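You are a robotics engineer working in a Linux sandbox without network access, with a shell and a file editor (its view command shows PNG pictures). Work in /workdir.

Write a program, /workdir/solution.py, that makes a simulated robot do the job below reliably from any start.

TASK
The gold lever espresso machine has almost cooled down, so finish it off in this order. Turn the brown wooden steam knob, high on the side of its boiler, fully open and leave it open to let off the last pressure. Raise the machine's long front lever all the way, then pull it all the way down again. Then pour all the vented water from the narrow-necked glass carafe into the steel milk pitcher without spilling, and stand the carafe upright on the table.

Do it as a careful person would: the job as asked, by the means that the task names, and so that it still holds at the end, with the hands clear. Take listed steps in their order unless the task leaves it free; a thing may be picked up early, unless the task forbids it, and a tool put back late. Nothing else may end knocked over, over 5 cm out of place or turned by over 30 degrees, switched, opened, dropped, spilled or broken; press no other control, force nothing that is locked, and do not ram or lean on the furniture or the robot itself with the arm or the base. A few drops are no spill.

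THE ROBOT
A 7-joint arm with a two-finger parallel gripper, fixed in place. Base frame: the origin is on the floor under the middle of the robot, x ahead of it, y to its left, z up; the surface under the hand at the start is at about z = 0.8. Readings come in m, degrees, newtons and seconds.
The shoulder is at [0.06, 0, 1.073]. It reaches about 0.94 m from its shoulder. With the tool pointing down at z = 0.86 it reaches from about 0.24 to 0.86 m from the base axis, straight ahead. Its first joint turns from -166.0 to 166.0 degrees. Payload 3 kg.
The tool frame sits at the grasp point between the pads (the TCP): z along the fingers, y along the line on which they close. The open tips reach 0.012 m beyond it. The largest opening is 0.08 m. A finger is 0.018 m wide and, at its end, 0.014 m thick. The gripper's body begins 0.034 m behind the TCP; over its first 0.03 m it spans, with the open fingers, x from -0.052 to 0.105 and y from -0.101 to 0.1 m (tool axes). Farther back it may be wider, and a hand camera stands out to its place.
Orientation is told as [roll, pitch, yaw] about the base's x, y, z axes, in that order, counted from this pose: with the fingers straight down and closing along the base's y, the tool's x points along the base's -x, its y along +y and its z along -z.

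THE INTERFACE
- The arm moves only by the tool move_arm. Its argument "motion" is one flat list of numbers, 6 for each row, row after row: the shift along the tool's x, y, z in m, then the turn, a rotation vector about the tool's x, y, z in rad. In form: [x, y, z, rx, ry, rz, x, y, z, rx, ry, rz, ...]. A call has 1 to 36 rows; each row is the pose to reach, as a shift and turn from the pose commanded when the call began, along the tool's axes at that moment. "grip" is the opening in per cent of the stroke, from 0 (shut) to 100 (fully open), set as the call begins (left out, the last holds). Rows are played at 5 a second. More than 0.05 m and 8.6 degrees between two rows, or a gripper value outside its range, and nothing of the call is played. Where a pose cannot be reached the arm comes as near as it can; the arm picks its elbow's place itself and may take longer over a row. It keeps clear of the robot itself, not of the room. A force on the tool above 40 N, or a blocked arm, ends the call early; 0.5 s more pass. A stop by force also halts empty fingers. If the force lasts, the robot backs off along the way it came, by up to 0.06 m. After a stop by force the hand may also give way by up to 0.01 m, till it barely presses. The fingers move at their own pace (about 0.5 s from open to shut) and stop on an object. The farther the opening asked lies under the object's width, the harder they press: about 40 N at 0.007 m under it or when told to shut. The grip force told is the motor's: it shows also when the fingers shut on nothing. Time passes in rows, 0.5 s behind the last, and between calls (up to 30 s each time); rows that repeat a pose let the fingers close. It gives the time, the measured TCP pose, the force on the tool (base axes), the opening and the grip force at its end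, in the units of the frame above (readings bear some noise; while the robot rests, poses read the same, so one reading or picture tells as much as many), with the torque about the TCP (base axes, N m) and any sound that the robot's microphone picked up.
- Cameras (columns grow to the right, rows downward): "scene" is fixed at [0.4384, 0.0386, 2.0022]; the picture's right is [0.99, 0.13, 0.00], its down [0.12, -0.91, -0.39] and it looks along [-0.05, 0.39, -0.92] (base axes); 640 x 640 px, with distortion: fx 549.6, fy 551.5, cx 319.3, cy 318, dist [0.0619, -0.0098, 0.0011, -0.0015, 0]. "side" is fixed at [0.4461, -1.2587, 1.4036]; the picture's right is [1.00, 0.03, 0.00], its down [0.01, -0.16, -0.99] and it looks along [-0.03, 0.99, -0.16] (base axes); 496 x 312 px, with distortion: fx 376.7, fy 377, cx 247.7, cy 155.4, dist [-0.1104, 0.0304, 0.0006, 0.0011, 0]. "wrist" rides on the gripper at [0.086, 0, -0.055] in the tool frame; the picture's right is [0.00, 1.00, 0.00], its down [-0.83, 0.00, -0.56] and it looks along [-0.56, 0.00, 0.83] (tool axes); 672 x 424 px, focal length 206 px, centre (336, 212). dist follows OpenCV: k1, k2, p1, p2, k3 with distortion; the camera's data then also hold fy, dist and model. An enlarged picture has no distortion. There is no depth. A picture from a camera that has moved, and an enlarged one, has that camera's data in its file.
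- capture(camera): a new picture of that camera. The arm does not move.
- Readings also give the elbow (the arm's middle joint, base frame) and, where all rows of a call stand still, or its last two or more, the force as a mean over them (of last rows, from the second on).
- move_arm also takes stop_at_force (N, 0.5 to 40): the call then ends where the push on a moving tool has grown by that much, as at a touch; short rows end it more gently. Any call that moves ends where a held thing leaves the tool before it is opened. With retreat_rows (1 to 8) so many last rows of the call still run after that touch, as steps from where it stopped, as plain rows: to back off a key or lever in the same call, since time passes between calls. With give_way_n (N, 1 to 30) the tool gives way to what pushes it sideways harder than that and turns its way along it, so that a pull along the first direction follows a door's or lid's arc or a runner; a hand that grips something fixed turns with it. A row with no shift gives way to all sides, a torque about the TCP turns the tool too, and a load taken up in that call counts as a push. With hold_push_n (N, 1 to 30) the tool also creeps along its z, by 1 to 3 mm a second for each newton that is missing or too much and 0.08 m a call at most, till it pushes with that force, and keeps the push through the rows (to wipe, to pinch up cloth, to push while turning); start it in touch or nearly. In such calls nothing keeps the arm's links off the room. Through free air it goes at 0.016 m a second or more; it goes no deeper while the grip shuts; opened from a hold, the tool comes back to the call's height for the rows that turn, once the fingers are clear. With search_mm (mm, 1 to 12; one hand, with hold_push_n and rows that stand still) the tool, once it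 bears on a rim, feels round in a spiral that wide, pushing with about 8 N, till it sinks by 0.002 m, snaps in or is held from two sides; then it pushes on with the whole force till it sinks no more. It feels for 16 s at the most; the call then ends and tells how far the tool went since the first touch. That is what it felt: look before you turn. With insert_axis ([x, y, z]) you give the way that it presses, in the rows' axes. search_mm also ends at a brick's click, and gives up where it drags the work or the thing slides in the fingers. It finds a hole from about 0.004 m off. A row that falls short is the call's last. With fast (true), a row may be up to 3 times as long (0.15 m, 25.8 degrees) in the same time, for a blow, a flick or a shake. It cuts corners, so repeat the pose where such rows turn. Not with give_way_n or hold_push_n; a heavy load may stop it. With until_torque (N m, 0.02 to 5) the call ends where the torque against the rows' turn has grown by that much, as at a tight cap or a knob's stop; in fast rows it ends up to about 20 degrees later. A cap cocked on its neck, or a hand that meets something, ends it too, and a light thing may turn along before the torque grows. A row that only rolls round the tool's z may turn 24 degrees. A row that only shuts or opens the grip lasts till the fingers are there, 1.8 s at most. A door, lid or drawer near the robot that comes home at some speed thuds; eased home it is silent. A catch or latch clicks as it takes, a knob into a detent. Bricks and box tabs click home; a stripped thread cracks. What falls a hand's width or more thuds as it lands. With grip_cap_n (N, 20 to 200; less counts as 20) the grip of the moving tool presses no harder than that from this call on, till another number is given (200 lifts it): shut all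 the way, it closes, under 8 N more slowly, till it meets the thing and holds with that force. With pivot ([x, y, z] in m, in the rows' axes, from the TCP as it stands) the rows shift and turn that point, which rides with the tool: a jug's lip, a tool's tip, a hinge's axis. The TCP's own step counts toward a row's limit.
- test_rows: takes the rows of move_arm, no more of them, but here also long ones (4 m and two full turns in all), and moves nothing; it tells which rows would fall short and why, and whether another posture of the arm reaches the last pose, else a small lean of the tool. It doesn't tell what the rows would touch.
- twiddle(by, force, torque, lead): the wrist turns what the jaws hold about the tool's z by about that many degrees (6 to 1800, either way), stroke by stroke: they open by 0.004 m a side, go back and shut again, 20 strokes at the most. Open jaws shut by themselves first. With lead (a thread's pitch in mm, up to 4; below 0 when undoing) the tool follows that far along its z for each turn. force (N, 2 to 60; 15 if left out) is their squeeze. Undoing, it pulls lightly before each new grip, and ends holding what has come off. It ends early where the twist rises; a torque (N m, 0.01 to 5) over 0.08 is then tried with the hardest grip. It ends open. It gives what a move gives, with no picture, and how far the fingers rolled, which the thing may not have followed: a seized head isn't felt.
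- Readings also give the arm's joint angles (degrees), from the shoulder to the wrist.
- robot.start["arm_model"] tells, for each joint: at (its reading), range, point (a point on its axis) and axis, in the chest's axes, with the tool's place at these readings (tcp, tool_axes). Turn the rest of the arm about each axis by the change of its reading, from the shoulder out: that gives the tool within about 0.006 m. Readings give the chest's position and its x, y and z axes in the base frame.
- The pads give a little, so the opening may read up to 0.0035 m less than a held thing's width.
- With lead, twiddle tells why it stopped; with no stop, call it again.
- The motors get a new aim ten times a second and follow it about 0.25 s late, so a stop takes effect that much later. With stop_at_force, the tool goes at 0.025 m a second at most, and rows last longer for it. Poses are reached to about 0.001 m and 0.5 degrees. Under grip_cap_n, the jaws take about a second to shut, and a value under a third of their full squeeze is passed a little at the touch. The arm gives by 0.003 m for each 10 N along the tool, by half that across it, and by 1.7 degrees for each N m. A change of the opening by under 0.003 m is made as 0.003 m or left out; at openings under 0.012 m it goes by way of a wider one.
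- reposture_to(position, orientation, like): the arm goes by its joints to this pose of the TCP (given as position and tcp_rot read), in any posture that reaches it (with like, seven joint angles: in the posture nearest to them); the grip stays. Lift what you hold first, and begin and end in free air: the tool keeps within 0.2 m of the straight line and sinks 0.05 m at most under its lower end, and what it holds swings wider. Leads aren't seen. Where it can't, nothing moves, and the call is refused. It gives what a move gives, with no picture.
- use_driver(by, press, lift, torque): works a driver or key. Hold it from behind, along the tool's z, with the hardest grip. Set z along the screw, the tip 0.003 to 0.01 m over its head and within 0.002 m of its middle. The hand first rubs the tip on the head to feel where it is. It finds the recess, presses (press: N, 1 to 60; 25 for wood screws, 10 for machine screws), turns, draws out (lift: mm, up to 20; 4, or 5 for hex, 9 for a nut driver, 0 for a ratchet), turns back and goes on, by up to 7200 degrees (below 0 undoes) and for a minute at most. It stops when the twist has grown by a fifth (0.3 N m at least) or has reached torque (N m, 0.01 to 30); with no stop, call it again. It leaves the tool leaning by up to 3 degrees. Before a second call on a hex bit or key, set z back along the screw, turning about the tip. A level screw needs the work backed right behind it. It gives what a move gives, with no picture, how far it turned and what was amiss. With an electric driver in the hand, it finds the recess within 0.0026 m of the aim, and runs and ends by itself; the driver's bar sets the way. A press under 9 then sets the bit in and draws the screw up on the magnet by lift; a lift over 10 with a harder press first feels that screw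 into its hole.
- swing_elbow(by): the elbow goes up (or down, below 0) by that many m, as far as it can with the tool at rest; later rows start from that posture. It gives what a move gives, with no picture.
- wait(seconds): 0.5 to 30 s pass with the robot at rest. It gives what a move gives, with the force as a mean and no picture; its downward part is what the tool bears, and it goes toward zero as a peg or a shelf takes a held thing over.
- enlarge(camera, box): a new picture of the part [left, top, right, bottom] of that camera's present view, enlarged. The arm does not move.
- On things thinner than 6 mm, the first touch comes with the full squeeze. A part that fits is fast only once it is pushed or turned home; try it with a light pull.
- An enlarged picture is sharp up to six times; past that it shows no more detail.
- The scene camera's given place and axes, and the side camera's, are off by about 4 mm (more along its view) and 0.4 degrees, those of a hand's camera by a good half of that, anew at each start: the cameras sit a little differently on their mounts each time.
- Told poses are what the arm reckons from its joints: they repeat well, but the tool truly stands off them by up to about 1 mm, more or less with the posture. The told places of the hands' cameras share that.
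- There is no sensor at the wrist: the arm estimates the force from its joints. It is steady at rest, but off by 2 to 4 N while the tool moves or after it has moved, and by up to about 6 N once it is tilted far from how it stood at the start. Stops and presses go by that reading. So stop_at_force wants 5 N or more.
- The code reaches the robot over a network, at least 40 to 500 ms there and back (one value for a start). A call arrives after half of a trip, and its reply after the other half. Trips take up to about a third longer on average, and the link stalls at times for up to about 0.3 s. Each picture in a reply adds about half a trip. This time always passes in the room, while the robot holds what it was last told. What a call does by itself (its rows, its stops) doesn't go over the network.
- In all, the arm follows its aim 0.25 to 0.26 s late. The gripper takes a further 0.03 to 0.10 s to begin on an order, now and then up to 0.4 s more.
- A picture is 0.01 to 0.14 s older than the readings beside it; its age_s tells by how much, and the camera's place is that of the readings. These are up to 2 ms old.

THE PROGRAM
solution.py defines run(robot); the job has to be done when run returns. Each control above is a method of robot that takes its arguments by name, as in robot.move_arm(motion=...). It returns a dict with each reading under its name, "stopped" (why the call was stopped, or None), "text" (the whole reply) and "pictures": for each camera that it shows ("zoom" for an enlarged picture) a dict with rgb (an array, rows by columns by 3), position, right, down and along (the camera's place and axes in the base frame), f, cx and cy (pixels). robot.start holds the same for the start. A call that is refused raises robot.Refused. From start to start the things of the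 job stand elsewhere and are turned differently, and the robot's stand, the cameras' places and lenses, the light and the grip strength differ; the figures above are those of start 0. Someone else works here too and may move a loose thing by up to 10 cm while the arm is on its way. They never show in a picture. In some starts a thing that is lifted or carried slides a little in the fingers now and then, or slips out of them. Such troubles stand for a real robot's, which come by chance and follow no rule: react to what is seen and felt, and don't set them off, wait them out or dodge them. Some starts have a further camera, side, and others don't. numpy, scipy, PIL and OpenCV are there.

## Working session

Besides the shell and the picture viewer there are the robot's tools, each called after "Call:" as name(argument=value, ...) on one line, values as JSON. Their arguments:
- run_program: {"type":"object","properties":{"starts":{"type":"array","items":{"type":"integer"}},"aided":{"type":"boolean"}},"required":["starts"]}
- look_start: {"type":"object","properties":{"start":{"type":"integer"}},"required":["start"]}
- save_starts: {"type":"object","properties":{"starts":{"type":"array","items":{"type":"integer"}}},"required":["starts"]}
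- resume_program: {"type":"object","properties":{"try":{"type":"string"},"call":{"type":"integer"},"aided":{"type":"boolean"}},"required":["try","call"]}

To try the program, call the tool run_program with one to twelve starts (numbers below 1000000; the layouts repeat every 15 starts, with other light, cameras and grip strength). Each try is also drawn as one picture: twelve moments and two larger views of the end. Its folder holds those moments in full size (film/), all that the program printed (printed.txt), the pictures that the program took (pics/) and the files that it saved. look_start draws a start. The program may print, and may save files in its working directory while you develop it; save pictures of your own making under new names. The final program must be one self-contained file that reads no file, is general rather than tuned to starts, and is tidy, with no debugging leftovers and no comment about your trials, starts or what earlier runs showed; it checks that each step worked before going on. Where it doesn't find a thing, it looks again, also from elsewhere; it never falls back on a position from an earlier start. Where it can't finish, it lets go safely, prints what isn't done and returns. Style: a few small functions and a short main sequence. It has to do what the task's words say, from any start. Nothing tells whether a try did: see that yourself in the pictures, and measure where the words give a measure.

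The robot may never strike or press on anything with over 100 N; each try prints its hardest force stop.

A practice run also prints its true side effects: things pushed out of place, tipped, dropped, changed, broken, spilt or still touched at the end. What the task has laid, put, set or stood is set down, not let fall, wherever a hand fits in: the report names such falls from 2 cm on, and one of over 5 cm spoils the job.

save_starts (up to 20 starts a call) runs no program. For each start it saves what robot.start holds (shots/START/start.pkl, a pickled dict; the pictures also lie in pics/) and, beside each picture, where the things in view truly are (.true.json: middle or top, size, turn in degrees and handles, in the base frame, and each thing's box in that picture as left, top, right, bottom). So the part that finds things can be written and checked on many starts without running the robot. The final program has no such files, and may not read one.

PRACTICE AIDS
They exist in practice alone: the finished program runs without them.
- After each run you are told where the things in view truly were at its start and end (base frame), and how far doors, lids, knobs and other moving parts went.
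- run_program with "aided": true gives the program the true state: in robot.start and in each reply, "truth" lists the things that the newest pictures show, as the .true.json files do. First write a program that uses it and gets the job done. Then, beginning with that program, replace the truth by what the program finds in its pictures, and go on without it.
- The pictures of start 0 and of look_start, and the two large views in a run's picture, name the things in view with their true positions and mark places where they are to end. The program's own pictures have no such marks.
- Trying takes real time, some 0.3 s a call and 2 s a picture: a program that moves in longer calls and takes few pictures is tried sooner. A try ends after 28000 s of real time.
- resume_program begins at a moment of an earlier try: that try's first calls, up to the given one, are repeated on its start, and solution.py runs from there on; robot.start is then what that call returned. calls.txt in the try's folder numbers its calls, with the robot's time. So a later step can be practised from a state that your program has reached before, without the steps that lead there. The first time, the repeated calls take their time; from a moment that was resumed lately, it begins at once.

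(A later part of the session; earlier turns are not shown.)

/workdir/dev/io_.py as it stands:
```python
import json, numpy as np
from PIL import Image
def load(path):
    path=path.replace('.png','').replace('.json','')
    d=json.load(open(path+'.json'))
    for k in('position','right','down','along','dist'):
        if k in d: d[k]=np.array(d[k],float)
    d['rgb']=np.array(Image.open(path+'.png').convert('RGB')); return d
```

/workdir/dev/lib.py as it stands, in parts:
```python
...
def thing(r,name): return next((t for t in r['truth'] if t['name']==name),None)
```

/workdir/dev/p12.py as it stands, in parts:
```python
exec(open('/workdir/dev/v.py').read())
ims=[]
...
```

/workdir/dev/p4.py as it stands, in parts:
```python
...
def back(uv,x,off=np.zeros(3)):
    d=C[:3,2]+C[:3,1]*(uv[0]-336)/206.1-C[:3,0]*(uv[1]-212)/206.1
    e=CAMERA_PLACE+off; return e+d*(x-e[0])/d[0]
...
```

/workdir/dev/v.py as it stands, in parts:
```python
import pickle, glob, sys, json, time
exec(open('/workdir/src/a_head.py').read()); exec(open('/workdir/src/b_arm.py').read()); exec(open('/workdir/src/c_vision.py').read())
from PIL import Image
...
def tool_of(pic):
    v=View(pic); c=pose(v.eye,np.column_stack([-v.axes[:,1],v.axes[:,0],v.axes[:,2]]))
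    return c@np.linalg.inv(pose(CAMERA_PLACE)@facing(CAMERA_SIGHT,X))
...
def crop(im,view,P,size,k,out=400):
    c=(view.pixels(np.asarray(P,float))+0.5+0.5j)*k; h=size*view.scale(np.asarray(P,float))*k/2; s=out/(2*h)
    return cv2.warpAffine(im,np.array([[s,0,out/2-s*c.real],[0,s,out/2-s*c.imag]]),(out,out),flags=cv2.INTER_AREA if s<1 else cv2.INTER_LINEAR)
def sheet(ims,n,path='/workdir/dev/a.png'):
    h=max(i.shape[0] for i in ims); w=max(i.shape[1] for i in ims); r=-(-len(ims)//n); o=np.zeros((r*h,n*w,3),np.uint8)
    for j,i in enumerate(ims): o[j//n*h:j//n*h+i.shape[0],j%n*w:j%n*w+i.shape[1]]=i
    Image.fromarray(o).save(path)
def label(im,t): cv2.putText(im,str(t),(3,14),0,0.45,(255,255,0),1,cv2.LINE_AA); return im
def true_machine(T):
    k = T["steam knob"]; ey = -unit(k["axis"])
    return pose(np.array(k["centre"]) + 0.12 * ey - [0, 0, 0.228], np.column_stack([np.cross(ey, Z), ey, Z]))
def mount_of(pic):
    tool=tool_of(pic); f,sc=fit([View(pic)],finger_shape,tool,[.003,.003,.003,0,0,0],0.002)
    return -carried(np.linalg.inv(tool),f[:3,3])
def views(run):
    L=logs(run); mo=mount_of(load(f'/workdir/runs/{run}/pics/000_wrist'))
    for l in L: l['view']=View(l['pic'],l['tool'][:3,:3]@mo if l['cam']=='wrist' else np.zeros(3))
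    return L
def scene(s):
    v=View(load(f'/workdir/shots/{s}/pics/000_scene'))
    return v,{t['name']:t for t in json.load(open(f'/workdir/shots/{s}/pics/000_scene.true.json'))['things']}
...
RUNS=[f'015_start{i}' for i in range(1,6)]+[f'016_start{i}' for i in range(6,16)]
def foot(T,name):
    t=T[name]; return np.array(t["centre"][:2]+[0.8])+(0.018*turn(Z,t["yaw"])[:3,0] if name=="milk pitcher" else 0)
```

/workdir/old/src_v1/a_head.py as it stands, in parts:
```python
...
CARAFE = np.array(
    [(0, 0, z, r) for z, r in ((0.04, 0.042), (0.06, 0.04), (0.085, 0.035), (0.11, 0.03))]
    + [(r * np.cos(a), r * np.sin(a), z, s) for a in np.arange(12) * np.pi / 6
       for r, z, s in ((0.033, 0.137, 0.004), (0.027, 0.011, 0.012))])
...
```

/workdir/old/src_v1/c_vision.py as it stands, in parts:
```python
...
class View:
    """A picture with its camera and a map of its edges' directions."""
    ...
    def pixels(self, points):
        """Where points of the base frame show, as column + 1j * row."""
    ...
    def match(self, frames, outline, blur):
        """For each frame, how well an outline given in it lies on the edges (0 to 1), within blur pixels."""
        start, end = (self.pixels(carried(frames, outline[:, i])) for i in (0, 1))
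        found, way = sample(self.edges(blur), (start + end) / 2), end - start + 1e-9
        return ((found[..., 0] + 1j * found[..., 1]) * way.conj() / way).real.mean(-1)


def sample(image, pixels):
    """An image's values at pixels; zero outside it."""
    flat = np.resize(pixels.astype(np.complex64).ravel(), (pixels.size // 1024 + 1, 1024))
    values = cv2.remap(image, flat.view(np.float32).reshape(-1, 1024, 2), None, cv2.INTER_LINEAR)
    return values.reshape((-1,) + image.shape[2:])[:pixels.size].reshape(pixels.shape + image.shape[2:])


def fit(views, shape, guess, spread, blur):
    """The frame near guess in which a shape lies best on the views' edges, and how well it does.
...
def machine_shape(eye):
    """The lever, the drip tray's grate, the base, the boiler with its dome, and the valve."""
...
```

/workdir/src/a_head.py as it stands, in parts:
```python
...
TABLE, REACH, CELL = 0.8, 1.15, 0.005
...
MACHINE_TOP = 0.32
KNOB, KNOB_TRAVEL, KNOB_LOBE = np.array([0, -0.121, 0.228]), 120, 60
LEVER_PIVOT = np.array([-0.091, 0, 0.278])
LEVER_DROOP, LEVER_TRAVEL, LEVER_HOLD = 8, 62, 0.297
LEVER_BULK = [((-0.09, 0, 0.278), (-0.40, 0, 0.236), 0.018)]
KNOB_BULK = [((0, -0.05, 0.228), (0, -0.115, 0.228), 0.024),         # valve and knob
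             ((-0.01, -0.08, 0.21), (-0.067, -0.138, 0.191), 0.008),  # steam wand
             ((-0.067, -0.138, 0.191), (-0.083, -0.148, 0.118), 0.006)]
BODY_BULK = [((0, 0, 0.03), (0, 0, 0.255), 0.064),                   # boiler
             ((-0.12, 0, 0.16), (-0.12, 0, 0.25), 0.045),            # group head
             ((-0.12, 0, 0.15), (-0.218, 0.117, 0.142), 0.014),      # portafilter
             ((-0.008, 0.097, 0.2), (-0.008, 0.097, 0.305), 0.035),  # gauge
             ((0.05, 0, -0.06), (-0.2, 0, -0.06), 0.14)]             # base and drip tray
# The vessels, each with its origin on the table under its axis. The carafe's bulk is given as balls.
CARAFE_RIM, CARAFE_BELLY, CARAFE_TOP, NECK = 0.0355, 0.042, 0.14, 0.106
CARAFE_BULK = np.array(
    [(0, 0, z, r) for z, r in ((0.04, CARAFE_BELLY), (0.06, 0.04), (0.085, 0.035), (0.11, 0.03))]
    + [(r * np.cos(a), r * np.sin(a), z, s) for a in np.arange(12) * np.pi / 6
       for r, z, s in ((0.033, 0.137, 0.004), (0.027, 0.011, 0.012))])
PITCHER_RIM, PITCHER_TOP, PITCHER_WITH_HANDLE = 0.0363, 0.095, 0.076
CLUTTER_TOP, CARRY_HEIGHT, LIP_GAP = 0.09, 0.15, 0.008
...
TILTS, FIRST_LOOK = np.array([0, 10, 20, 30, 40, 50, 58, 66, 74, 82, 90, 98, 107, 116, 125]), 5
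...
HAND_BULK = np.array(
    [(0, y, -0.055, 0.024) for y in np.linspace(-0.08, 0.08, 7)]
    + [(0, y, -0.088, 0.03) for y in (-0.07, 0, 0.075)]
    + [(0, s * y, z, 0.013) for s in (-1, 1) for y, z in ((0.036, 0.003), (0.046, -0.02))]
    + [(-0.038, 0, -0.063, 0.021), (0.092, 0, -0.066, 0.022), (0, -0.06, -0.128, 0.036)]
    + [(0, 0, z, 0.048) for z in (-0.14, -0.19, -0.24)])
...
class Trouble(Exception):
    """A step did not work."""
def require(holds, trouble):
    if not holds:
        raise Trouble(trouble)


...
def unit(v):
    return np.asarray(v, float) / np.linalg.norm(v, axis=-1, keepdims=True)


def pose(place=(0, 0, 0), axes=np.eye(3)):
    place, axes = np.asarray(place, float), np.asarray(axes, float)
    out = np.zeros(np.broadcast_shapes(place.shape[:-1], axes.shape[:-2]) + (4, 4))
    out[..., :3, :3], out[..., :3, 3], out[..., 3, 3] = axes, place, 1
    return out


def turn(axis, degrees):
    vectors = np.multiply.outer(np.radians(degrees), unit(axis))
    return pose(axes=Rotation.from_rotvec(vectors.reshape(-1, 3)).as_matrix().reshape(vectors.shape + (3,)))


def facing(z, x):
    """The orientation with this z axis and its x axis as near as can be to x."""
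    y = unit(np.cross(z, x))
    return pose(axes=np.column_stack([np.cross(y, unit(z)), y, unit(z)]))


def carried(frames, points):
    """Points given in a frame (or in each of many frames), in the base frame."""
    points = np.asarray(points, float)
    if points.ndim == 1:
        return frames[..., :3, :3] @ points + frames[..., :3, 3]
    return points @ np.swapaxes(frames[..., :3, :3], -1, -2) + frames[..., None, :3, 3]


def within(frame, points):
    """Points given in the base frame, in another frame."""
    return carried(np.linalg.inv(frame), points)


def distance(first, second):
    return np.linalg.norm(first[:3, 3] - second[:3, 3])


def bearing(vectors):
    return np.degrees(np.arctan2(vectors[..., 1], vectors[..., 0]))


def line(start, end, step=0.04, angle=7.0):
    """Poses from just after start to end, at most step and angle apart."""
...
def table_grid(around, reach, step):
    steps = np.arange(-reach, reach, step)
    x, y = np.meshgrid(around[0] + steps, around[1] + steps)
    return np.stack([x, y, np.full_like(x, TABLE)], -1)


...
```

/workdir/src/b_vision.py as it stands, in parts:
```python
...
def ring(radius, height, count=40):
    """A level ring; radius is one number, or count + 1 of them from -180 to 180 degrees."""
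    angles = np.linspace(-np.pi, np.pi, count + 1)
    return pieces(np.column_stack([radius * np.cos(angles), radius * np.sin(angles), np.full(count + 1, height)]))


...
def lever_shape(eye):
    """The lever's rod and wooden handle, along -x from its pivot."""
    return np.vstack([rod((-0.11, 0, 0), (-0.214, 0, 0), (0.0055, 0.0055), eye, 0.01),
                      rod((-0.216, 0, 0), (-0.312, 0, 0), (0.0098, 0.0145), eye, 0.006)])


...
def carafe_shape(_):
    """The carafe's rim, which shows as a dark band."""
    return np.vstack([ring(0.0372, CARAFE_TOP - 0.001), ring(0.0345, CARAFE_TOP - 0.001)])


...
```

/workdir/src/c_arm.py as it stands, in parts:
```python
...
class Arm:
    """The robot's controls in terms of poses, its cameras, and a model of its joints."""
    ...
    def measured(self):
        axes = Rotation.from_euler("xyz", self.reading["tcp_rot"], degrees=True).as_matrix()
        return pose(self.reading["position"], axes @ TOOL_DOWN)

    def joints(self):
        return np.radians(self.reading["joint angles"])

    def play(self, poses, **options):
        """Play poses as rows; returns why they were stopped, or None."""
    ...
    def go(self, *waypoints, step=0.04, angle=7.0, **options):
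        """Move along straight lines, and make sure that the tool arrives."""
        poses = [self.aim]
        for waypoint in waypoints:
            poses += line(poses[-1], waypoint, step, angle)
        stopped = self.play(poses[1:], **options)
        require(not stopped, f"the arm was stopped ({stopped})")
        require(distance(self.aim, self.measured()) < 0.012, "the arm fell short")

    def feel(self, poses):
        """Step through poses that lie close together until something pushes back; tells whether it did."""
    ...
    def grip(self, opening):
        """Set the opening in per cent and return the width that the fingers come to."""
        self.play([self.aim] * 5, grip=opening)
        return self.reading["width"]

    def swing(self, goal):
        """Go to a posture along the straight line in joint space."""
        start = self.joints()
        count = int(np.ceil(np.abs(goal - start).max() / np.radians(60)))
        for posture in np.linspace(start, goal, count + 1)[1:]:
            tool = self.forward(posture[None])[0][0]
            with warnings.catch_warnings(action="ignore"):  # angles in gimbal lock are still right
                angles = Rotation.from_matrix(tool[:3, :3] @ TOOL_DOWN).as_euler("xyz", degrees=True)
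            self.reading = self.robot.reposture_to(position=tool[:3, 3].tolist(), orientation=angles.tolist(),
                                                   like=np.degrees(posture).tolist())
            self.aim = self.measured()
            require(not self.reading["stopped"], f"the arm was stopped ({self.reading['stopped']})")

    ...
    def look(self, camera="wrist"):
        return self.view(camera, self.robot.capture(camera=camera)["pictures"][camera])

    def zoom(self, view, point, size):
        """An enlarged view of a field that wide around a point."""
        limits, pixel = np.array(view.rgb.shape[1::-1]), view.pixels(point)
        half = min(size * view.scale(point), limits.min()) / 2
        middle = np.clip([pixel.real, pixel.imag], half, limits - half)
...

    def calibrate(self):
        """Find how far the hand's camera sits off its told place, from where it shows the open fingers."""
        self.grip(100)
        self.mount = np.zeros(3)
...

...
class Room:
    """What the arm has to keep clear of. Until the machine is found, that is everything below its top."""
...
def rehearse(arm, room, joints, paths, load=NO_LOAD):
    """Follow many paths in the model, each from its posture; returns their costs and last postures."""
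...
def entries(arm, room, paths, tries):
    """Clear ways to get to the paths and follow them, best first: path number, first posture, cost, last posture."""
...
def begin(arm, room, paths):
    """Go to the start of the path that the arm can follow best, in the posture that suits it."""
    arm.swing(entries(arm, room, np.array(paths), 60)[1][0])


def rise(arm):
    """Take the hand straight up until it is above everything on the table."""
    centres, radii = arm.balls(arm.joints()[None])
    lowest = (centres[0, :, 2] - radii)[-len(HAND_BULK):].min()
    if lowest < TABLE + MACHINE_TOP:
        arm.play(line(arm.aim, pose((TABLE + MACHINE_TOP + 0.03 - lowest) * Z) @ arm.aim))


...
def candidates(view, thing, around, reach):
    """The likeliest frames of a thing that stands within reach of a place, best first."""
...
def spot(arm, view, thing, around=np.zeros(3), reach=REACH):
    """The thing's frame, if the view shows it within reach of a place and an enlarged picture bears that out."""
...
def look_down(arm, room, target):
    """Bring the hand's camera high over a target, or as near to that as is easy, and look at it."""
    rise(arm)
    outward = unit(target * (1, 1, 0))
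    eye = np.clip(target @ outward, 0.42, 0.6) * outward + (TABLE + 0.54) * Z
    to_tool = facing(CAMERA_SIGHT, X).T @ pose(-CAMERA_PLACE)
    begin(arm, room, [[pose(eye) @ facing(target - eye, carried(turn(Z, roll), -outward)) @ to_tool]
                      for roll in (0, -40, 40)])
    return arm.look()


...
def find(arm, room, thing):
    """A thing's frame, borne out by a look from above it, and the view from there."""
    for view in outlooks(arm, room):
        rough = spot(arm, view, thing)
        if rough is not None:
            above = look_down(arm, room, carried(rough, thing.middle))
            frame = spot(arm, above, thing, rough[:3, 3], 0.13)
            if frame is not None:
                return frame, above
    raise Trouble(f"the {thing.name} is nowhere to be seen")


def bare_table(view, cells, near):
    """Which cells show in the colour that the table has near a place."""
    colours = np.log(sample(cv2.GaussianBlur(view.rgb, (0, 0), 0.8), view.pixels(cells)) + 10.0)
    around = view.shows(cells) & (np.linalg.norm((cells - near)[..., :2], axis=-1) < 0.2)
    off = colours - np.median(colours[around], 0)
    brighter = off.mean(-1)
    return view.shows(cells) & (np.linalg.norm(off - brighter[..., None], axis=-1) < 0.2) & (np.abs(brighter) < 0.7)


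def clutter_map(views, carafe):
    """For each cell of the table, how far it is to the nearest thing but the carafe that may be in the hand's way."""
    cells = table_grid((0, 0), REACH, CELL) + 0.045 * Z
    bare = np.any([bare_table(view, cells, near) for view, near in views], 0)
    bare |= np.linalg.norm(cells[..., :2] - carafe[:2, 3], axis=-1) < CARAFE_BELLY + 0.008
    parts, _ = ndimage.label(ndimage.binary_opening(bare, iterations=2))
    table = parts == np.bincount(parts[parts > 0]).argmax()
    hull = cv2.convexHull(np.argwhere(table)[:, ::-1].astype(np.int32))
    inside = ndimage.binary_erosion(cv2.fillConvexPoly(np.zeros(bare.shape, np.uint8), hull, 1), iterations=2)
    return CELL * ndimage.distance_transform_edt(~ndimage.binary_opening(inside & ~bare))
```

```bash
cd /workdir && python - <<'E'
s=open('src/c_arm.py').read()
s=s.replace('''            with warnings.catch_warnings(action="ignore"):  # angles in gimbal lock are still right
                angles = Rotation''','''            with warnings.catch_warnings():
                warnings.simplefilter("ignore")  # in gimbal lock the angles are not unique, but still right
                angles = Rotation''')
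s=s.replace('''        poses = [self.aim]
        for waypoint in waypoints:''','''        if distance(self.aim, self.measured()) > 0.0015:
            self.aim = self.measured()
        poses = [self.aim]
        for waypoint in waypoints:''')
s=s.replace('''"""Move along straight lines, and make sure''','''"""Move through free air along straight lines, and make sure''')
s=s.replace('''    def swing(self, goal):''','''    def holds(self, width):
        """Whether the fingers press on something of about that width."""
        return self.reading["finger_force"] > 10 and abs(self.reading["width"] - width) < 0.01

    def back_off(self, opening, length):
        """Open the fingers and draw the hand straight back."""
        self.grip(opening)
        self.aim = self.measured()
        self.play(line(self.aim, self.aim @ pose(-length * Z), 0.02))

    def swing(self, goal):''')
s=s.replace("for roll in (0, -40, 40)])","for roll in range(0, 360, 45)])")
open('src/c_arm.py','w').write(s)
s=open('src/a_head.py').read()
s=s.replace("KNOB, KNOB_TRAVEL, KNOB_LOBE = np.array([0, -0.121, 0.228]), 120, 60","KNOB, KNOB_WIDTH, KNOB_TRAVEL, KNOB_LOBE = np.array([0, -0.121, 0.228]), 0.039, 120, 60")
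s=s.replace("LEVER_DROOP, LEVER_TRAVEL, LEVER_HOLD = 8, 62, 0.297","LEVER_DROOP, LEVER_TRAVEL, LEVER_HOLD, HANDLE_WIDTH = 8, 62, 0.297, 0.03")
s=s.replace("CARAFE_RIM, CARAFE_BELLY, CARAFE_TOP, NECK = 0.0355, 0.042, 0.14, 0.106","CARAFE_RIM, CARAFE_BELLY, CARAFE_TOP, NECK, NECK_WIDTH = 0.0355, 0.042, 0.14, 0.106, 0.061")
open('src/a_head.py','w').write(s)
E
cat > src/d_task.py <<'E'
# ---------------------------------------------------------------- the knob

def knob_hold(knob, pitch):
    """The pose that pinches the knob's rim from above its front, camera outward, clear of the steam wand."""
    return knob @ pose(-0.004 * Y) @ turn(Y, pitch) @ turn(Z, 12) @ facing(X, -Y) @ pose(-0.006 * Z)


def steepest_pitch(arm, knob):
    """The steepest pitch at which the knob can be held without stretching the arm fully."""
    length = np.linalg.norm(arm.points[[1, 4]] - arm.points[3], axis=1).sum()
    wrist = within(arm.tool, arm.points[4])
    for pitch in range(60, 44, -1):
        shoulder = within(knob_hold(knob, pitch), arm.points[1])
        if np.hypot(shoulder[2] - wrist[2], np.hypot(*shoulder[:2]) - np.hypot(*wrist[:2])) < length - 0.007:
            return pitch
    return 44


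def see_knob(arm, knob, spread):
    """The knob's place, with the machine's axes, and its angle, as far as its like lobes tell that."""
    close = arm.zoom(arm.look(), knob[:3, 3], 0.08)
    fits = [fit(close, knob_shape, knob @ turn(-Y, angle), [spread] * 3 + [0, 7, 0], 0.002) for angle in (0, 20, 40)]
    frame, score = max(fits, key=lambda found: found[1])
    require(score > 0.5, "the steam knob is not where it was seen")
    return pose(frame[:3, 3], knob[:3, :3]), bearing(frame[:3, 0] @ knob[:3, [0, 2]])


def turn_knob(arm, knob, steep):
    """Turn the knob open stroke by stroke, until it is seen to have come to its stop."""
    angle, turned, idle = see_knob(arm, knob, 0.001)[1], 0, 0
    for _ in range(40):
        length = np.clip(KNOB_TRAVEL + 5 - turned, 8, max(9, steep - 40))
        arm.grip(0)
        require(arm.holds(KNOB_WIDTH), "the fingers missed the steam knob")
        arm.play([knob_hold(knob, steep - part) for part in np.linspace(0, length, 8)], stop_at_force=25)
        arm.grip(63)
        arm.go(knob_hold(knob, steep), angle=4)
        before, angle = angle, see_knob(arm, knob, 0.001)[1]
        step = (angle - before + 20) % KNOB_LOBE - 20
        turned, idle = turned + step, idle + 1 if step < 1.5 else 0
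        if idle >= 2 and abs((angle - KNOB_TRAVEL + 30) % KNOB_LOBE - 30) < 4:
            return
        require(idle < 4, "the steam knob sticks")
    raise Trouble("the steam knob does not come to its stop")


def open_knob(arm, machine):
    """Open the steam knob fully; returns the machine's frame as it was seen from close by."""
    knob = machine @ pose(KNOB)
    steep = steepest_pitch(arm, knob)
    way = [knob_hold(knob, steep) @ pose(-back * Z) for back in (0.2, 0.15, 0.1, 0.05, 0)]
    begin(arm, Room(machine, BODY_BULK + LEVER_BULK), [way + [knob_hold(knob, steep - 11)]])
    arm.go(way[1], grip=63)
    machine, score = fit(arm.look(), machine_shape, machine, [0.008, 0.008, 0.003, 0, 0, 1], 0.005)
    require(score > MACHINE.least, "the machine is not where it was seen")
    try:
        arm.go(knob_hold(machine @ pose(KNOB), steep) @ pose(-0.045 * Z))
        knob, _ = see_knob(arm, machine @ pose(KNOB), 0.004)
        steep = steepest_pitch(arm, knob)
        arm.go(knob_hold(knob, steep), step=0.005, stop_at_force=10)
        turn_knob(arm, knob, steep)
    finally:
        arm.back_off(63, 0.15)
    return knob @ pose(-KNOB)


# ---------------------------------------------------------------- the lever

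def lever_frame(machine, angle):
    return machine @ pose(LEVER_PIVOT) @ turn(Y, angle - LEVER_DROOP)


def lever_hold(machine, angle):
    """The pose that holds the lever's handle when the lever is raised by angle."""
    handle = carried(lever_frame(machine, angle), -LEVER_HOLD * X)
    pitch = 52 + 14 * angle / LEVER_TRAVEL
    return pose(handle, machine[:3, :3]) @ turn(Y, pitch) @ facing(X, -Z) @ pose(-0.0035 * Z)


def reach_lever(arm, machine):
    """Bring the hand before the lever; returns the machine's frame, turned about the knob as seen from there."""
    way = [lever_hold(machine, 0) @ pose(-back * Z) for back in (0.16, 0.12, 0.08, 0.04)]
    arc = [lever_hold(machine, angle) for angle in np.linspace(0, LEVER_TRAVEL + 2, 9)]
    begin(arm, Room(machine, BODY_BULK + KNOB_BULK), [way + arc])
    arm.go(way[2], grip=80)
    knob, score = fit(arm.look(), lambda eye: machine_shape(eye + KNOB) - KNOB, machine @ pose(KNOB),
                      [0, 0.001, 0, 0, 0, 1], 0.002)
    require(score > MACHINE.least, "the machine is not where it was seen")
    return knob @ pose(-KNOB)


def see_lever(arm, machine):
    """The lever's angle, seen by the hand's camera from before its handle."""
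    view, angles = arm.look(), np.arange(-3, LEVER_TRAVEL + 3, 0.25)
    frames = lever_frame(machine, angles)
    scores = [view.match(frame, lever_shape(within(frame, view.eye)), 1.5) for frame in frames]
    require(max(scores) > 0.25, "the lever is not to be seen")
    return angles[np.argmax(scores)]


def take_handle(arm, machine, angle):
    arm.go(lever_hold(machine, angle) @ pose(-0.08 * Z))
    arm.go(lever_hold(machine, angle), step=0.015)
    arm.grip(0)
    require(arm.holds(HANDLE_WIDTH), "the fingers missed the lever's handle")


def move_lever(arm, machine, start, end):
    """Take the held lever from start to the stop at end; tells whether that stop was felt."""
    way = np.sign(end - start)
    stopped = arm.play([lever_hold(machine, angle) for angle in np.linspace(start, end - 2 * way, 24)])
    last = [lever_hold(machine, end + way * over) for over in np.arange(-1.75, 3, 0.25)]
    return not stopped and arm.feel(last) and arm.holds(HANDLE_WIDTH)


def work_lever(arm, machine):
    """Raise the lever to its upper stop, pull it to its lower one, and see that it stays there."""
    angle, stops = 0, [LEVER_TRAVEL, 0]
    try:
        for _ in range(3):
            take_handle(arm, machine, angle)
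            while stops and move_lever(arm, machine, angle, stops[0]):
                angle = stops.pop(0)
            arm.back_off(80, 0.08)
            angle = see_lever(arm, machine)
            if not stops and angle < 2:
                return
            stops = stops or [0]
        raise Trouble("the lever does not come to its stop")
    finally:
        arm.back_off(80, 0.08)


# ---------------------------------------------------------------- planning the pour

NECK_HOLD = pose(NECK * Z) @ facing(X, Z) @ pose(-0.002 * Z)


def load_of(hold):
    """The carafe's balls in the tool frame, where hold is the tool's pose in the carafe's frame."""
    return np.column_stack([within(hold, CARAFE_BULK[:, :3]), CARAFE_BULK[:, 3]])


def tipping(side, hold):
    """The carafe's poses at TILTS, tipped toward side with its lip low over a pitcher at the origin."""
    balls = np.vstack([HAND_BULK, load_of(hold)])
    tipped = pose((-0.016, 0, 0)) @ turn(Y, TILTS) @ pose((-CARAFE_RIM, 0, -CARAFE_TOP)) @ turn(Z, -side)
    centres = carried(tipped @ hold, balls[:, :3])
    aside = np.maximum(0, np.linalg.norm(centres[..., :2], axis=-1) - PITCHER_WITH_HANDLE)
    overlap = (balls[:, 3] + LIP_GAP) ** 2 - aside ** 2
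    needed = np.where(overlap > 0, np.sqrt(np.abs(overlap)) - centres[..., 2], 0).max(1)
    wanted = np.interp(TILTS, [0, TILTS[FIRST_LOOK], 75], [CARAFE_TOP + CARRY_HEIGHT - PITCHER_TOP, 0.11, 0.018])
    heights = np.maximum(np.maximum.accumulate(needed[::-1])[::-1], wanted)
    return turn(Z, side) @ pose(np.outer(PITCHER_TOP + heights, Z)) @ tipped


def glide(start, place, spin):
    """Straight paths from poses to places, turning about the vertical by spin on the way."""
    parts = np.linspace(0, 1, 14)
    places = start[..., None, :3, 3] + parts[:, None] * (place - start[..., :3, 3])[..., None, :]
    return pose(places, turn(Z, np.multiply.outer(spin, parts))[..., :3, :3] @ start[..., None, :3, :3])


def plan_pour(arm, room, joints, starts, costs, hold):
    """The best carry and pour from any of several poses of the lifted carafe: its number, the spin and the side."""
    start, spin = (a.ravel() for a in np.meshgrid(np.arange(len(starts)), np.arange(-180, 181, 15), indexing="ij"))
    frames = pose(room.pitcher[:3, 3]) @ turn(Z, bearing(starts[start, :3, 0]) + spin)
    carries = glide(starts[start], carried(frames, CARRY_HEIGHT * Z - 0.02 * X), spin)
    cost, there = rehearse(arm, room, joints[start], carries @ hold, load_of(hold))
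    cost += costs[start]
    good, plans = np.argsort(cost)[:250], []
    for side in (-75, -62, -48, 48, 62, 75):
        shape = tipping(side, hold)
        fall = np.interp(90, TILTS, carried(shape @ turn(Z, side), (CARAFE_RIM, 0, CARAFE_TOP))[:, 2]) - PITCHER_TOP
        total = cost[good] + rehearse(arm, room, there[good], frames[good, None] @ shape @ hold, load_of(hold))[0]
        best = good[total.argmin()]
        plans.append((total.min() + 15 * fall + 2 * np.cos(np.radians(side)), start[best], spin[best], side))
    require(np.isfinite(min(plans)[0]), "the arm finds no clear way to pour into the pitcher")
    return min(plans)[1:]


def way_in(stand):
    """The poses by which the hand comes down behind the carafe and then moves in to its neck."""
    behind = [pose(up * Z) @ stand @ NECK_HOLD @ pose(-0.075 * Z) for up in (0.3, 0.225, 0.15, 0.075, 0)]
    return behind + [stand @ NECK_HOLD @ pose(-0.035 * Z), stand @ NECK_HOLD]


def plan_hold(arm, room, carafe):
    """The carafe's frame, turned the way that the hand should come in, and the posture to begin with."""
    stands = carafe @ turn(Z, np.arange(0, 360, 15))
    which, first, cost, last = entries(arm, room, np.array([way_in(stand) for stand in stands]), 40)
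    unlike = [i for i in range(len(which))
              if not np.any((which[:i] == which[i]) & (np.abs(last[:i] - last[i]).max(1) < 0.7))][:50]
    lifts = pose(np.outer(np.linspace(0.05, CARRY_HEIGHT, 3), Z)) @ stands[which[unlike], None]
    lift_cost, lifted = rehearse(arm, room, last[unlike], lifts @ NECK_HOLD)
    best = unlike[plan_pour(arm, room, lifted, lifts[:, -1], cost[unlike] + lift_cost, NECK_HOLD)[0]]
    return stands[which[best]], first[best]


# ---------------------------------------------------------------- the pour

class Load:
    """The carafe in the hand: how it sits there, and the poses that it has passed since it left its stand."""

    def __init__(self, arm, stand):
        self.arm, self.hold, self.stand, self.trail = arm, NECK_HOLD, stand, []

    def check(self):
        """Make sure that it is still held, and see how it has slid; returns the view."""
        require(self.arm.holds(NECK_WIDTH), "the carafe is not in the fingers")
        view, tool = self.arm.look(), self.arm.measured()
        seen, score = fit(view, lambda eye: within(self.hold, carafe_shape(carried(self.hold, eye))), tool,
                          [0.003, 0.0005, 0.002, 0, 6, 0], 0.002)
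        if score > 0.35:
            self.hold = self.hold @ np.linalg.inv(seen) @ tool
        return view

    def move(self, poses, **pace):
        self.arm.go(*(poses @ self.hold), **pace)
        self.trail += list(poses)
        return self.check()

    def put_back(self):
        """Bring it back the way it came, lower it until the table is felt, and let go gently."""
        self.arm.go(*(passed @ self.hold for passed in self.trail[::-1]), step=0.03, angle=5.5)
        self.check()
        steps = pose(np.outer(np.arange(0.006, -0.012, -0.001), Z)) @ self.stand @ self.hold
        self.arm.go(steps[0], step=0.005)
        require(self.arm.feel(steps[1:]), "the table is not felt under the carafe")
        for opening in np.linspace(self.arm.reading["width"] / 0.0008 + 4, 100, 5):
            self.arm.grip(opening)


def see_again(arm, view, thing, frame):
    """A thing's frame, moved to where the view shows it, which has to be close by."""
    seen = spot(arm, view, thing, frame[:3, 3], 0.02)
    require(seen is not None, f"the {thing.name} is not where it was seen")
    return pose((*seen[:2, 3], TABLE), frame[:3, :3])


def pour(arm, room, load):
    """Lift the carafe, carry it to the pitcher, and tip it slowly until it is empty."""
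    load.check()
    for height in (0.02, CARRY_HEIGHT):
        load.move(pose([height * Z]) @ load.stand, step=0.015)
    lifted = load.trail[-1]
    _, spin, side = plan_pour(arm, room, arm.joints()[None], lifted[None], np.zeros(1), load.hold)
    over = pose(room.pitcher[:3, 3], lifted[:3, :3]) @ turn(Z, spin)
    load.move(glide(lifted, (over @ tipping(side, load.hold))[0, :3, 3], spin)[1:], step=0.025, angle=5)
    view = load.move(over @ tipping(side, load.hold)[1:FIRST_LOOK + 1], step=0.015, angle=5.5)
    for stage in range(FIRST_LOOK + 1, len(TILTS)):
        if TILTS[stage] < 90:
            over = see_again(arm, view, PITCHER, over)
        view = load.move(over @ tipping(side, load.hold)[[stage]], step=0.004, angle=1)
    arm.reading = arm.robot.wait(seconds=2)


def empty_carafe(arm, machine):
    """Find both vessels, pour the one into the other, and see that the carafe stands again."""
    room = Room(machine, BODY_BULK + KNOB_BULK + LEVER_BULK)
    room.pitcher, views = find(arm, room, PITCHER)
    carafe, more_views = find(arm, room, CARAFE)
    room.clutter = clutter_map(views + more_views, carafe)
    stand, posture = plan_hold(arm, room, carafe)
    arm.swing(posture)
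    for stage in (2, 3, 4):
        arm.go(way_in(stand)[stage], step=0.03, grip=100)
        stand = see_again(arm, arm.look(), CARAFE, stand)
    try:
        arm.go(stand @ NECK_HOLD, step=0.01)
        arm.grip(0)
        load = Load(arm, stand)
        pour(arm, room, load)
    finally:
        if arm.holds(NECK_WIDTH):
            load.put_back()
        arm.back_off(100, 0.075)
    see_again(arm, arm.look(), CARAFE, stand)


# ---------------------------------------------------------------- the job

def attempt(step, arm, machine):
    """Do a step; where it goes wrong with the hand free, look for everything anew and try again."""
    for tries_left in (3, 2, 1, 0):
        try:
            if machine is None:
                arm.calibrate()
                machine, _ = find(arm, Room(), MACHINE)
            return step(arm, machine)
        except (Trouble, arm.robot.Refused):
            if not tries_left or arm.holds(NECK_WIDTH):
                raise
            machine = None


def run(robot):
    arm = Arm(robot)
    undone = ["opening the steam knob", "raising and lowering the lever", "pouring and setting down the carafe"]
    try:
        machine = attempt(open_knob, arm, None)
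        undone.pop(0)
        machine = attempt(reach_lever, arm, machine)
        work_lever(arm, machine)
        undone.pop(0)
        attempt(empty_carafe, arm, machine)
    except (Trouble, robot.Refused) as trouble:
        print(f"Gave up: {trouble}. Not done: {'; '.join(undone)}.")
    if not arm.holds(NECK_WIDTH):
        rise(arm)
E
python - <<'E'
s=open('/workdir/src/c_arm.py').read()
s=s.replace('''    """Go to the start of the path that the arm can follow best, in the posture that suits it."""
''','''    """Go to the start of the path that the arm can follow best, in the posture that suits it."""
    rise(arm)
''')
s=s.replace('''    rise(arm)
    outward''','''    outward''')
s=s.replace('''"""A thing's frame, borne out by a look from above it, and the view from there."""''','''"""A thing's frame, borne out by a look from above it, and both cameras' views with the hand there."""''')
s=s.replace("return frame, above\n",'return frame, [above, arm.look("scene")]\n')
i=s.index('def bare_table'); 
s=s[:i]+'''def bare_table(view, cells, near):
    """Which cells show in the colour that the table has at the near ones."""
    colours = np.log(sample(cv2.GaussianBlur(view.rgb, (0, 0), 0.8), view.pixels(cells)) + 10.0)
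    shows = view.shows(cells)
    reddish = shows & near & (colours[..., 0] - colours[..., 1] > 0.4)
    if not reddish.any():
        return reddish
    off = colours - np.median(colours[reddish], 0)
    brighter = off.mean(-1)
    return shows & (np.linalg.norm(off - brighter[..., None], axis=-1) < 0.2) & (np.abs(brighter) < 0.7)


def clutter_map(views, carafe):
    """For each cell of the table, how far it is to the nearest thing but the carafe that may be in the hand's way."""
    cells = table_grid((0, 0), REACH, CELL) + 0.045 * Z
    aside = np.linalg.norm(cells[..., :2] - carafe[:2, 3], axis=-1)
    bare = np.any([bare_table(view, cells, aside < 0.3) for view in views], 0) | (aside < CARAFE_BELLY + 0.008)
    parts, _ = ndimage.label(ndimage.binary_opening(bare, iterations=2))
    table = parts == np.bincount(parts[parts > 0]).argmax()
    hull = cv2.convexHull(np.argwhere(table)[:, ::-1].astype(np.int32))
    inside = ndimage.binary_erosion(cv2.fillConvexPoly(np.zeros(bare.shape, np.uint8), hull, 1), iterations=2)
    return CELL * ndimage.distance_transform_edt(~ndimage.binary_opening(inside & ~bare))


'''
open('/workdir/src/c_arm.py','w').write(s)
v=open('/workdir/dev/v.py').read()
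v=v.replace("exec(open('/workdir/src/a_head.py').read()); exec(open('/workdir/src/b_arm.py').read()); exec(open('/workdir/src/c_vision.py').read())",
"for _f in ('a_head','b_vision','c_arm','d_task'): exec(open(f'/workdir/src/{_f}.py').read())")
v=v.replace("v=View(pic); c=","v=View('wrist',pic,0); c=").replace("fit([View(pic)],","fit(View('wrist',pic,0),").replace("View(l['pic'],l['tool']","View(l['cam'],l['pic'],l['tool']").replace("v=View(load(f'/workdir/shots/{s}/pics/000_scene'))","v=View('scene',load(f'/workdir/shots/{s}/pics/000_scene'),0)")
open('/workdir/dev/v.py','w').write(v)
E
cat > dev/q.py <<'E'
exec(open('/workdir/dev/v.py').read())
out=[]
for s in range(75):
    v,T=scene(s); row=[]
    for th,true,pt in((MACHINE,true_machine(T)[:3,3],None),(CARAFE,foot(T,'glass carafe'),None),(PITCHER,foot(T,'milk pitcher'),None)):
        t=time.time(); c=list(candidates(v,th,np.zeros(3),REACH)); d=[np.linalg.norm(f[:3,3]-true) for f in c]
        row.append((int(np.argmin(d)) if min(d)<(0.045 if th is MACHINE else 0.03) else -1,round(time.time()-t,1)))
    out.append(row)
out=np.array(out); print(out[:,:,0].T.astype(int)); print(out[:,:,1].mean(0),out[:,:,1].max(0))
E
python dev/q.py
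```

```text
[[ 0  0  0  0  0  0  0  0  0  0  0  0  0  0  0  0  0  0  0  0  0  0  0  0  0  0  0  0  0  0  0  0  0  0  0  0  0  0  0  0  0  0  0  0  0  0  0  0  0  0  0  0  0  0  0  0  0  0  0  0  0  0  0  0  0
   0  0  0  0  0  0  0  0  0  0]
 [ 0  3  1 -1  1 -1  1  4  1 -1  0  1  1  4  3  1 -1  3  3  1  1  4  1 -1  0  2  0  1 -1  2  4  2 -1  1  0  1  1  3  3  2  1  1  1  4  4  0  2 -1 -1  0  0  2  1 -1 -1  4  0  0  2 -1  3  2  2 -1  1
   0  3  2  0 -1 -1  2  0  0  1]
 [ 2  0  0  3  3  0  0  0  0  3  0  0  0  0  0  0  0  1  0  1  1  0  0  0  0  0  0  0  1  0  0  0  0  0  0  3  0  0  1  0  0  0  0  0  0  0  0  0  0  1  2  0  0  0  4  0  0  0  0  0  0  0  0 -1  0
   1  0  0  3  1  0  0  0  2  0]]
[1.5533 0.4373 2.2093] [2.9 0.8 4. ]
```

```bash
cd /workdir && cat > dev/q.py <<'E'
exec(open('/workdir/dev/v.py').read())
ims=[]
for s in (3,5,9,16,23,28,47,53):
    v,T=scene(s); true=foot(T,'glass carafe')
    f,sc=fit(v,carafe_shape,pose(true),[.008,.008,0,0,0,0],0.003)
    c=[(f,sc)]+[fit(v,carafe_shape,g,[.003,.003,0,0,0,0],0.002) for g in candidates(v,CARAFE,np.zeros(3),REACH)]
    for f,sc in c: ims.append(label(crop(v.rgb,v,carried(f,CARAFE_TOP*Z),0.16,1,200),f"{s} {sc:.2f}"))
sheet(ims,6)
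E
python dev/q.py
```

```text
(no output)
```

View /workdir/dev/a.png

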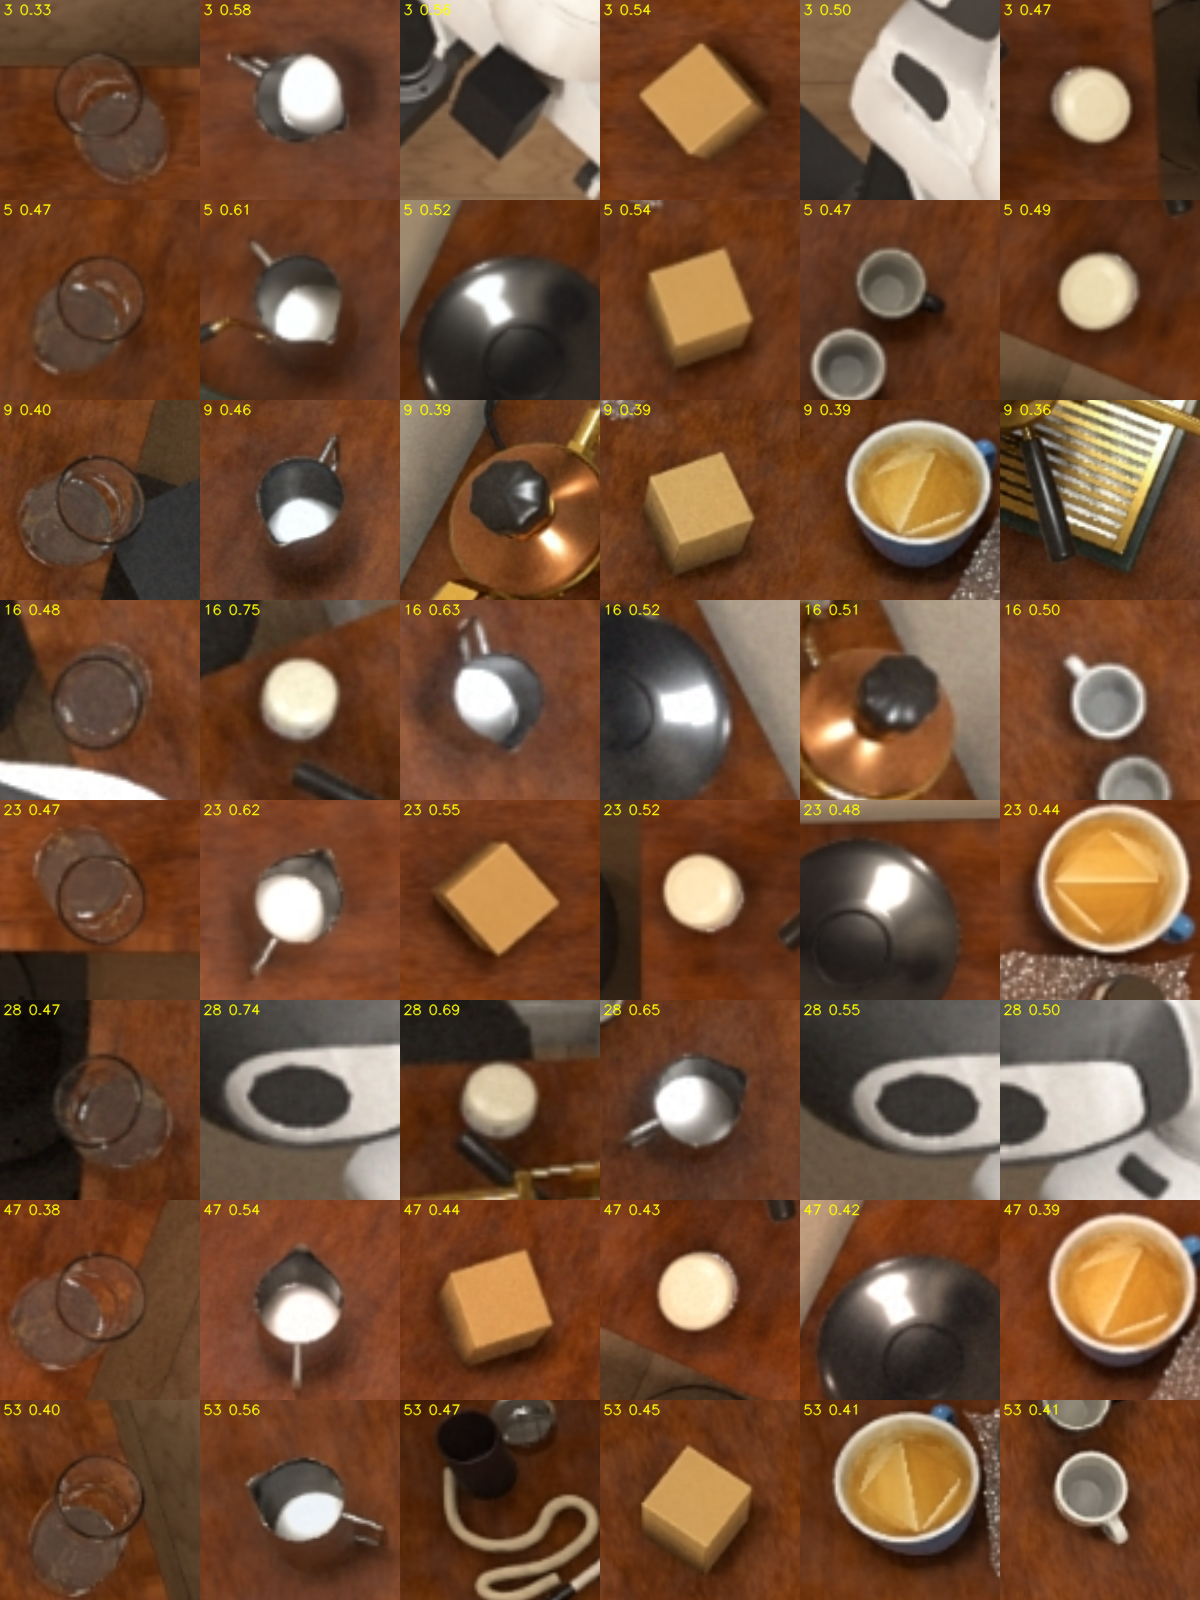

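```bash
cd /workdir && cat > dev/q.py <<'E'
exec(open('/workdir/dev/v.py').read())
def mk(win,floor,sig,power):
    def edges(self, blur):
        if not self.maps:
            image = cv2.GaussianBlur(np.sqrt(self.rgb.astype(np.float32) + 8), (0, 0), sig)
            across, down = (cv2.Sobel(image, -1, *order, scale=1 / 8) for order in ((1, 0), (0, 1)))
            energy = (across ** 2 + down ** 2).sum(-1)
            doubled = np.stack([(down ** 2 - across ** 2).sum(-1), -2 * (across * down).sum(-1)], -1)
            self.maps["sharp"] = doubled / (cv2.dilate(energy,np.ones((win,win))) + max(floor, power * np.median(energy)))[..., None]
        level = round(2 * np.log2(np.clip(blur, 0.7, 23)))
        if level not in self.maps:
            self.maps[level] = cv2.GaussianBlur(self.maps["sharp"], (0, 0), 2 ** (level / 2))
        return self.maps[level]
    return edges
S=[scene(s) for s in range(75)]
for par,step in (((5,0.02,0.8,12),.005),((7,0.005,0.8,4),.005),((7,0.005,0.8,4),.003),((7,0.002,0.6,2),.003),((11,0.002,0.8,2),.003)):
    View.edges=mk(*par); R=[]
    for v,T in S:
        v.maps={}; true=foot(T,'glass carafe')
        d=[np.linalg.norm(f[:3,3]-true) for f in candidates(v,CARAFE._replace(step=step),np.zeros(3),REACH)]
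        R.append(int(np.argmin(d)) if min(d)<0.03 else 5); v.maps={}
    print(par,step,np.bincount(R,minlength=6))
E
python dev/q.py
```

```text
(5, 0.02, 0.8, 12) 0.005 [20 20 10 10  3 12]
(7, 0.005, 0.8, 4) 0.005 [19 18 14 11  2 11]
(7, 0.005, 0.8, 4) 0.003 [12 22 16  7  7 11]
(7, 0.002, 0.6, 2) 0.003 [29 23 10  4  3  6]
(11, 0.002, 0.8, 2) 0.003 [12 14 15 10  5 19]
```

```bash
cd /workdir && cat > dev/q.py <<'E'
exec(open('/workdir/dev/v.py').read())
S=[scene(s) for s in range(75)]
def dark(v,k,gain,cap):
    g=np.log(v.rgb.astype(np.float32)[...,:2].sum(-1)+20)
    d=cv2.morphologyEx(g,cv2.MORPH_BLACKHAT,cv2.getStructuringElement(cv2.MORPH_ELLIPSE,(k,k)))
    return View(v.camera,dict(v.picture,rgb=np.dstack([np.minimum(d,cap)*gain]*3)),0)
for par,step in (((5,100,9),.005),((5,300,9),.005),((5,300,0.25),.005),((5,300,0.25),.003),((3,300,0.2),.004),((7,300,0.3),.004)):
    R=[]
    for v,T in S:
        true=foot(T,'glass carafe')
        d=[np.linalg.norm(f[:3,3]-true) for f in candidates(dark(v,*par),CARAFE._replace(step=step),np.zeros(3),REACH)]
        R.append(int(np.argmin(d)) if min(d)<0.03 else 5)
    print(par,step,np.bincount(R,minlength=6))
E
python dev/q.py
```

```text
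(5, 100, 9) 0.005 [75  0  0  0  0  0]
(5, 300, 9) 0.005 [75  0  0  0  0  0]
(5, 300, 0.25) 0.005 [74  1  0  0  0  0]
(5, 300, 0.25) 0.003 [73  2  0  0  0  0]
(3, 300, 0.2) 0.004 [75  0  0  0  0  0]
(7, 300, 0.3) 0.004 [70  4  0  0  0  1]
```

```bash
cd /workdir && python - <<'E'
s=open('/workdir/src/b_vision.py').read()
s=s.replace('''    def edges(self, blur):''','''    def dark_lines(self, width):
        """The same view with nothing in it but the dark lines of up to that many pixels' width."""
        brush = cv2.getStructuringElement(cv2.MORPH_ELLIPSE, (2 * int(np.ceil(min(width, 12))) + 1,) * 2)
        lines = cv2.morphologyEx(np.log(self.rgb[..., :2].sum(-1, dtype=np.float32) + 20), cv2.MORPH_BLACKHAT, brush)
        return View(self.camera, dict(self.picture, position=self.eye, rgb=200 * np.dstack([lines] * 3)), 0)

    def edges(self, blur):''')
open('/workdir/src/b_vision.py','w').write(s)
E
cat > dev/q.py <<'E'
exec(open('/workdir/dev/v.py').read())
from scipy.optimize import minimize
D=[];H=[]
for r in RUNS:
    L=views(r); C=[l for l in L if l['tag']=='carafe']; K=[l for l in L if l['tag']=='survey' and l['zoom']]
    for n,l in enumerate([K[0],K[2]]+C[1:4]): 
        l['view'].edges(1); D.append((n,l['view'],foot(l['truth'],'glass carafe')))
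def torus(R,t,h):
    def f(eye):
        c=ring(R,h); side=t*unit(np.cross(c[:,1]-c[:,0],eye-c.mean(1)))[:,None]
        return np.vstack([c+side,c-side])
    return f
np.set_printoptions(precision=2)
for name,shp in (('flat',carafe_shape),('t1',torus(.0358,.0014,.139)),('t2',torus(.0358,.0014,.138)),('t3',torus(.0358,.0011,.139)),('t4',torus(.0353,.0014,.139)),('t5',torus(.0363,.0014,.139))):
  for zs in (0,0.001):
    E=[]
    for n,v,p in D:
        f,sc=fit(v,shp,pose(p+[.002,-.002,0]),[.003,.003,zs,0,0,0],0.00175); w=unit((p-v.eye)*[1,1,0]); e=(f[:3,3]-p)*1000
        E.append((n,e@w,e@np.cross(Z,w),e[2],sc))
    E=np.array(E); print(name,zs,*[f"{np.median(E[E[:,0]==n,1:],0)} sd {E[E[:,0]==n,1].std():.1f} min {E[E[:,0]==n,4].min():.2f}" for n in (1,2,3,4)],sep=' | ')
E
python dev/q.py
```

```text
flat | 0 | [0.21 0.61 0.   0.55] sd 1.9 min 0.00 | [ 0.87 -0.1   0.    0.71] sd 0.9 min 0.57 | [ 3.6  -0.15  0.    0.56] sd 1.6 min 0.44 | [ 1.23 -0.12  0.    0.57] sd 0.7 min 0.48
flat | 0.001 | [ 2.44  0.29 -4.92  0.62] sd 2.4 min 0.00 | [ 2.35 -0.02 -1.85  0.74] sd 0.8 min 0.60 | [ 3.11 -0.39  0.35  0.58] sd 1.4 min 0.45 | [ 1.23 -0.11 -0.21  0.59] sd 0.7 min 0.48
t1 | 0 | [0.37 0.9  0.   0.54] sd 1.9 min 0.00 | [ 0.86 -0.07  0.    0.69] sd 0.8 min 0.56 | [2.28 0.04 0.   0.57] sd 0.9 min 0.44 | [ 1.13 -0.1   0.    0.52] sd 0.7 min 0.47
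t1 | 0.001 | [ 2.28  0.46 -4.34  0.64] sd 2.5 min 0.00 | [ 2.48 -0.05 -2.39  0.73] sd 0.8 min 0.59 | [ 2.85 -0.41 -0.46  0.57] sd 1.6 min 0.44 | [ 1.29 -0.1  -0.74  0.58] sd 0.7 min 0.47
t2 | 0 | [0.59 0.64 0.   0.54] sd 1.9 min 0.00 | [ 1.3  -0.08  0.    0.7 ] sd 0.8 min 0.57 | [4.35 0.06 0.   0.56] sd 1.2 min 0.44 | [ 1.42 -0.08  0.    0.57] sd 0.7 min 0.43
t2 | 0.001 | [ 3.41  0.44 -8.79  0.71] sd 2.2 min 0.00 | [ 2.87  0.05 -1.84  0.73] sd 0.8 min 0.59 | [ 2.83 -0.3   0.55  0.57] sd 1.7 min 0.44 | [ 1.31 -0.11  0.16  0.58] sd 0.7 min 0.47
t3 | 0 | [-0.45  0.45  0.    0.56] sd 1.8 min 0.00 | [ 0.81 -0.12  0.    0.71] sd 0.9 min 0.58 | [2.47 0.02 0.   0.57] sd 0.9 min 0.45 | [ 0.76 -0.56  0.    0.54] sd 0.7 min 0.42
t3 | 0.001 | [ 2.09  0.27 -5.45  0.64] sd 2.3 min 0.00 | [ 2.05  0.1  -1.5   0.74] sd 0.8 min 0.60 | [ 2.4  -0.14 -0.08  0.57] sd 1.6 min 0.46 | [ 0.92 -0.25 -0.1   0.56] sd 0.8 min 0.42
t4 | 0 | [0.1  0.19 0.   0.58] sd 1.6 min 0.00 | [ 0.43 -0.08  0.    0.72] sd 0.8 min 0.59 | [1.85 0.07 0.   0.57] sd 1.1 min 0.44 | [ 0.55 -0.1   0.    0.57] sd 0.7 min 0.44
t4 | 0.001 | [ 2.13  0.17 -5.92  0.76] sd 1.7 min 0.00 | [ 1.52  0.1  -1.3   0.74] sd 0.8 min 0.60 | [ 0.83 -0.33  0.31  0.57] sd 1.7 min 0.44 | [ 0.46 -0.09 -0.09  0.58] sd 0.7 min 0.47
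t5 | 0 | [0.37 0.9  0.   0.51] sd 1.8 min 0.00 | [ 1.15 -0.4   0.    0.65] sd 0.8 min 0.53 | [ 2.96 -0.12  0.    0.55] sd 0.9 min 0.41 | [ 1.66 -0.55  0.    0.47] sd 0.7 min 0.41
t5 | 0.001 | [ 0.99  0.79 -2.87  0.54] sd 2.3 min 0.00 | [ 3.11 -0.12 -3.32  0.71] sd 0.7 min 0.57 | [ 4.46 -0.   -1.04  0.57] sd 0.9 min 0.45 | [ 2.09 -0.11 -1.52  0.58] sd 0.7 min 0.46
```

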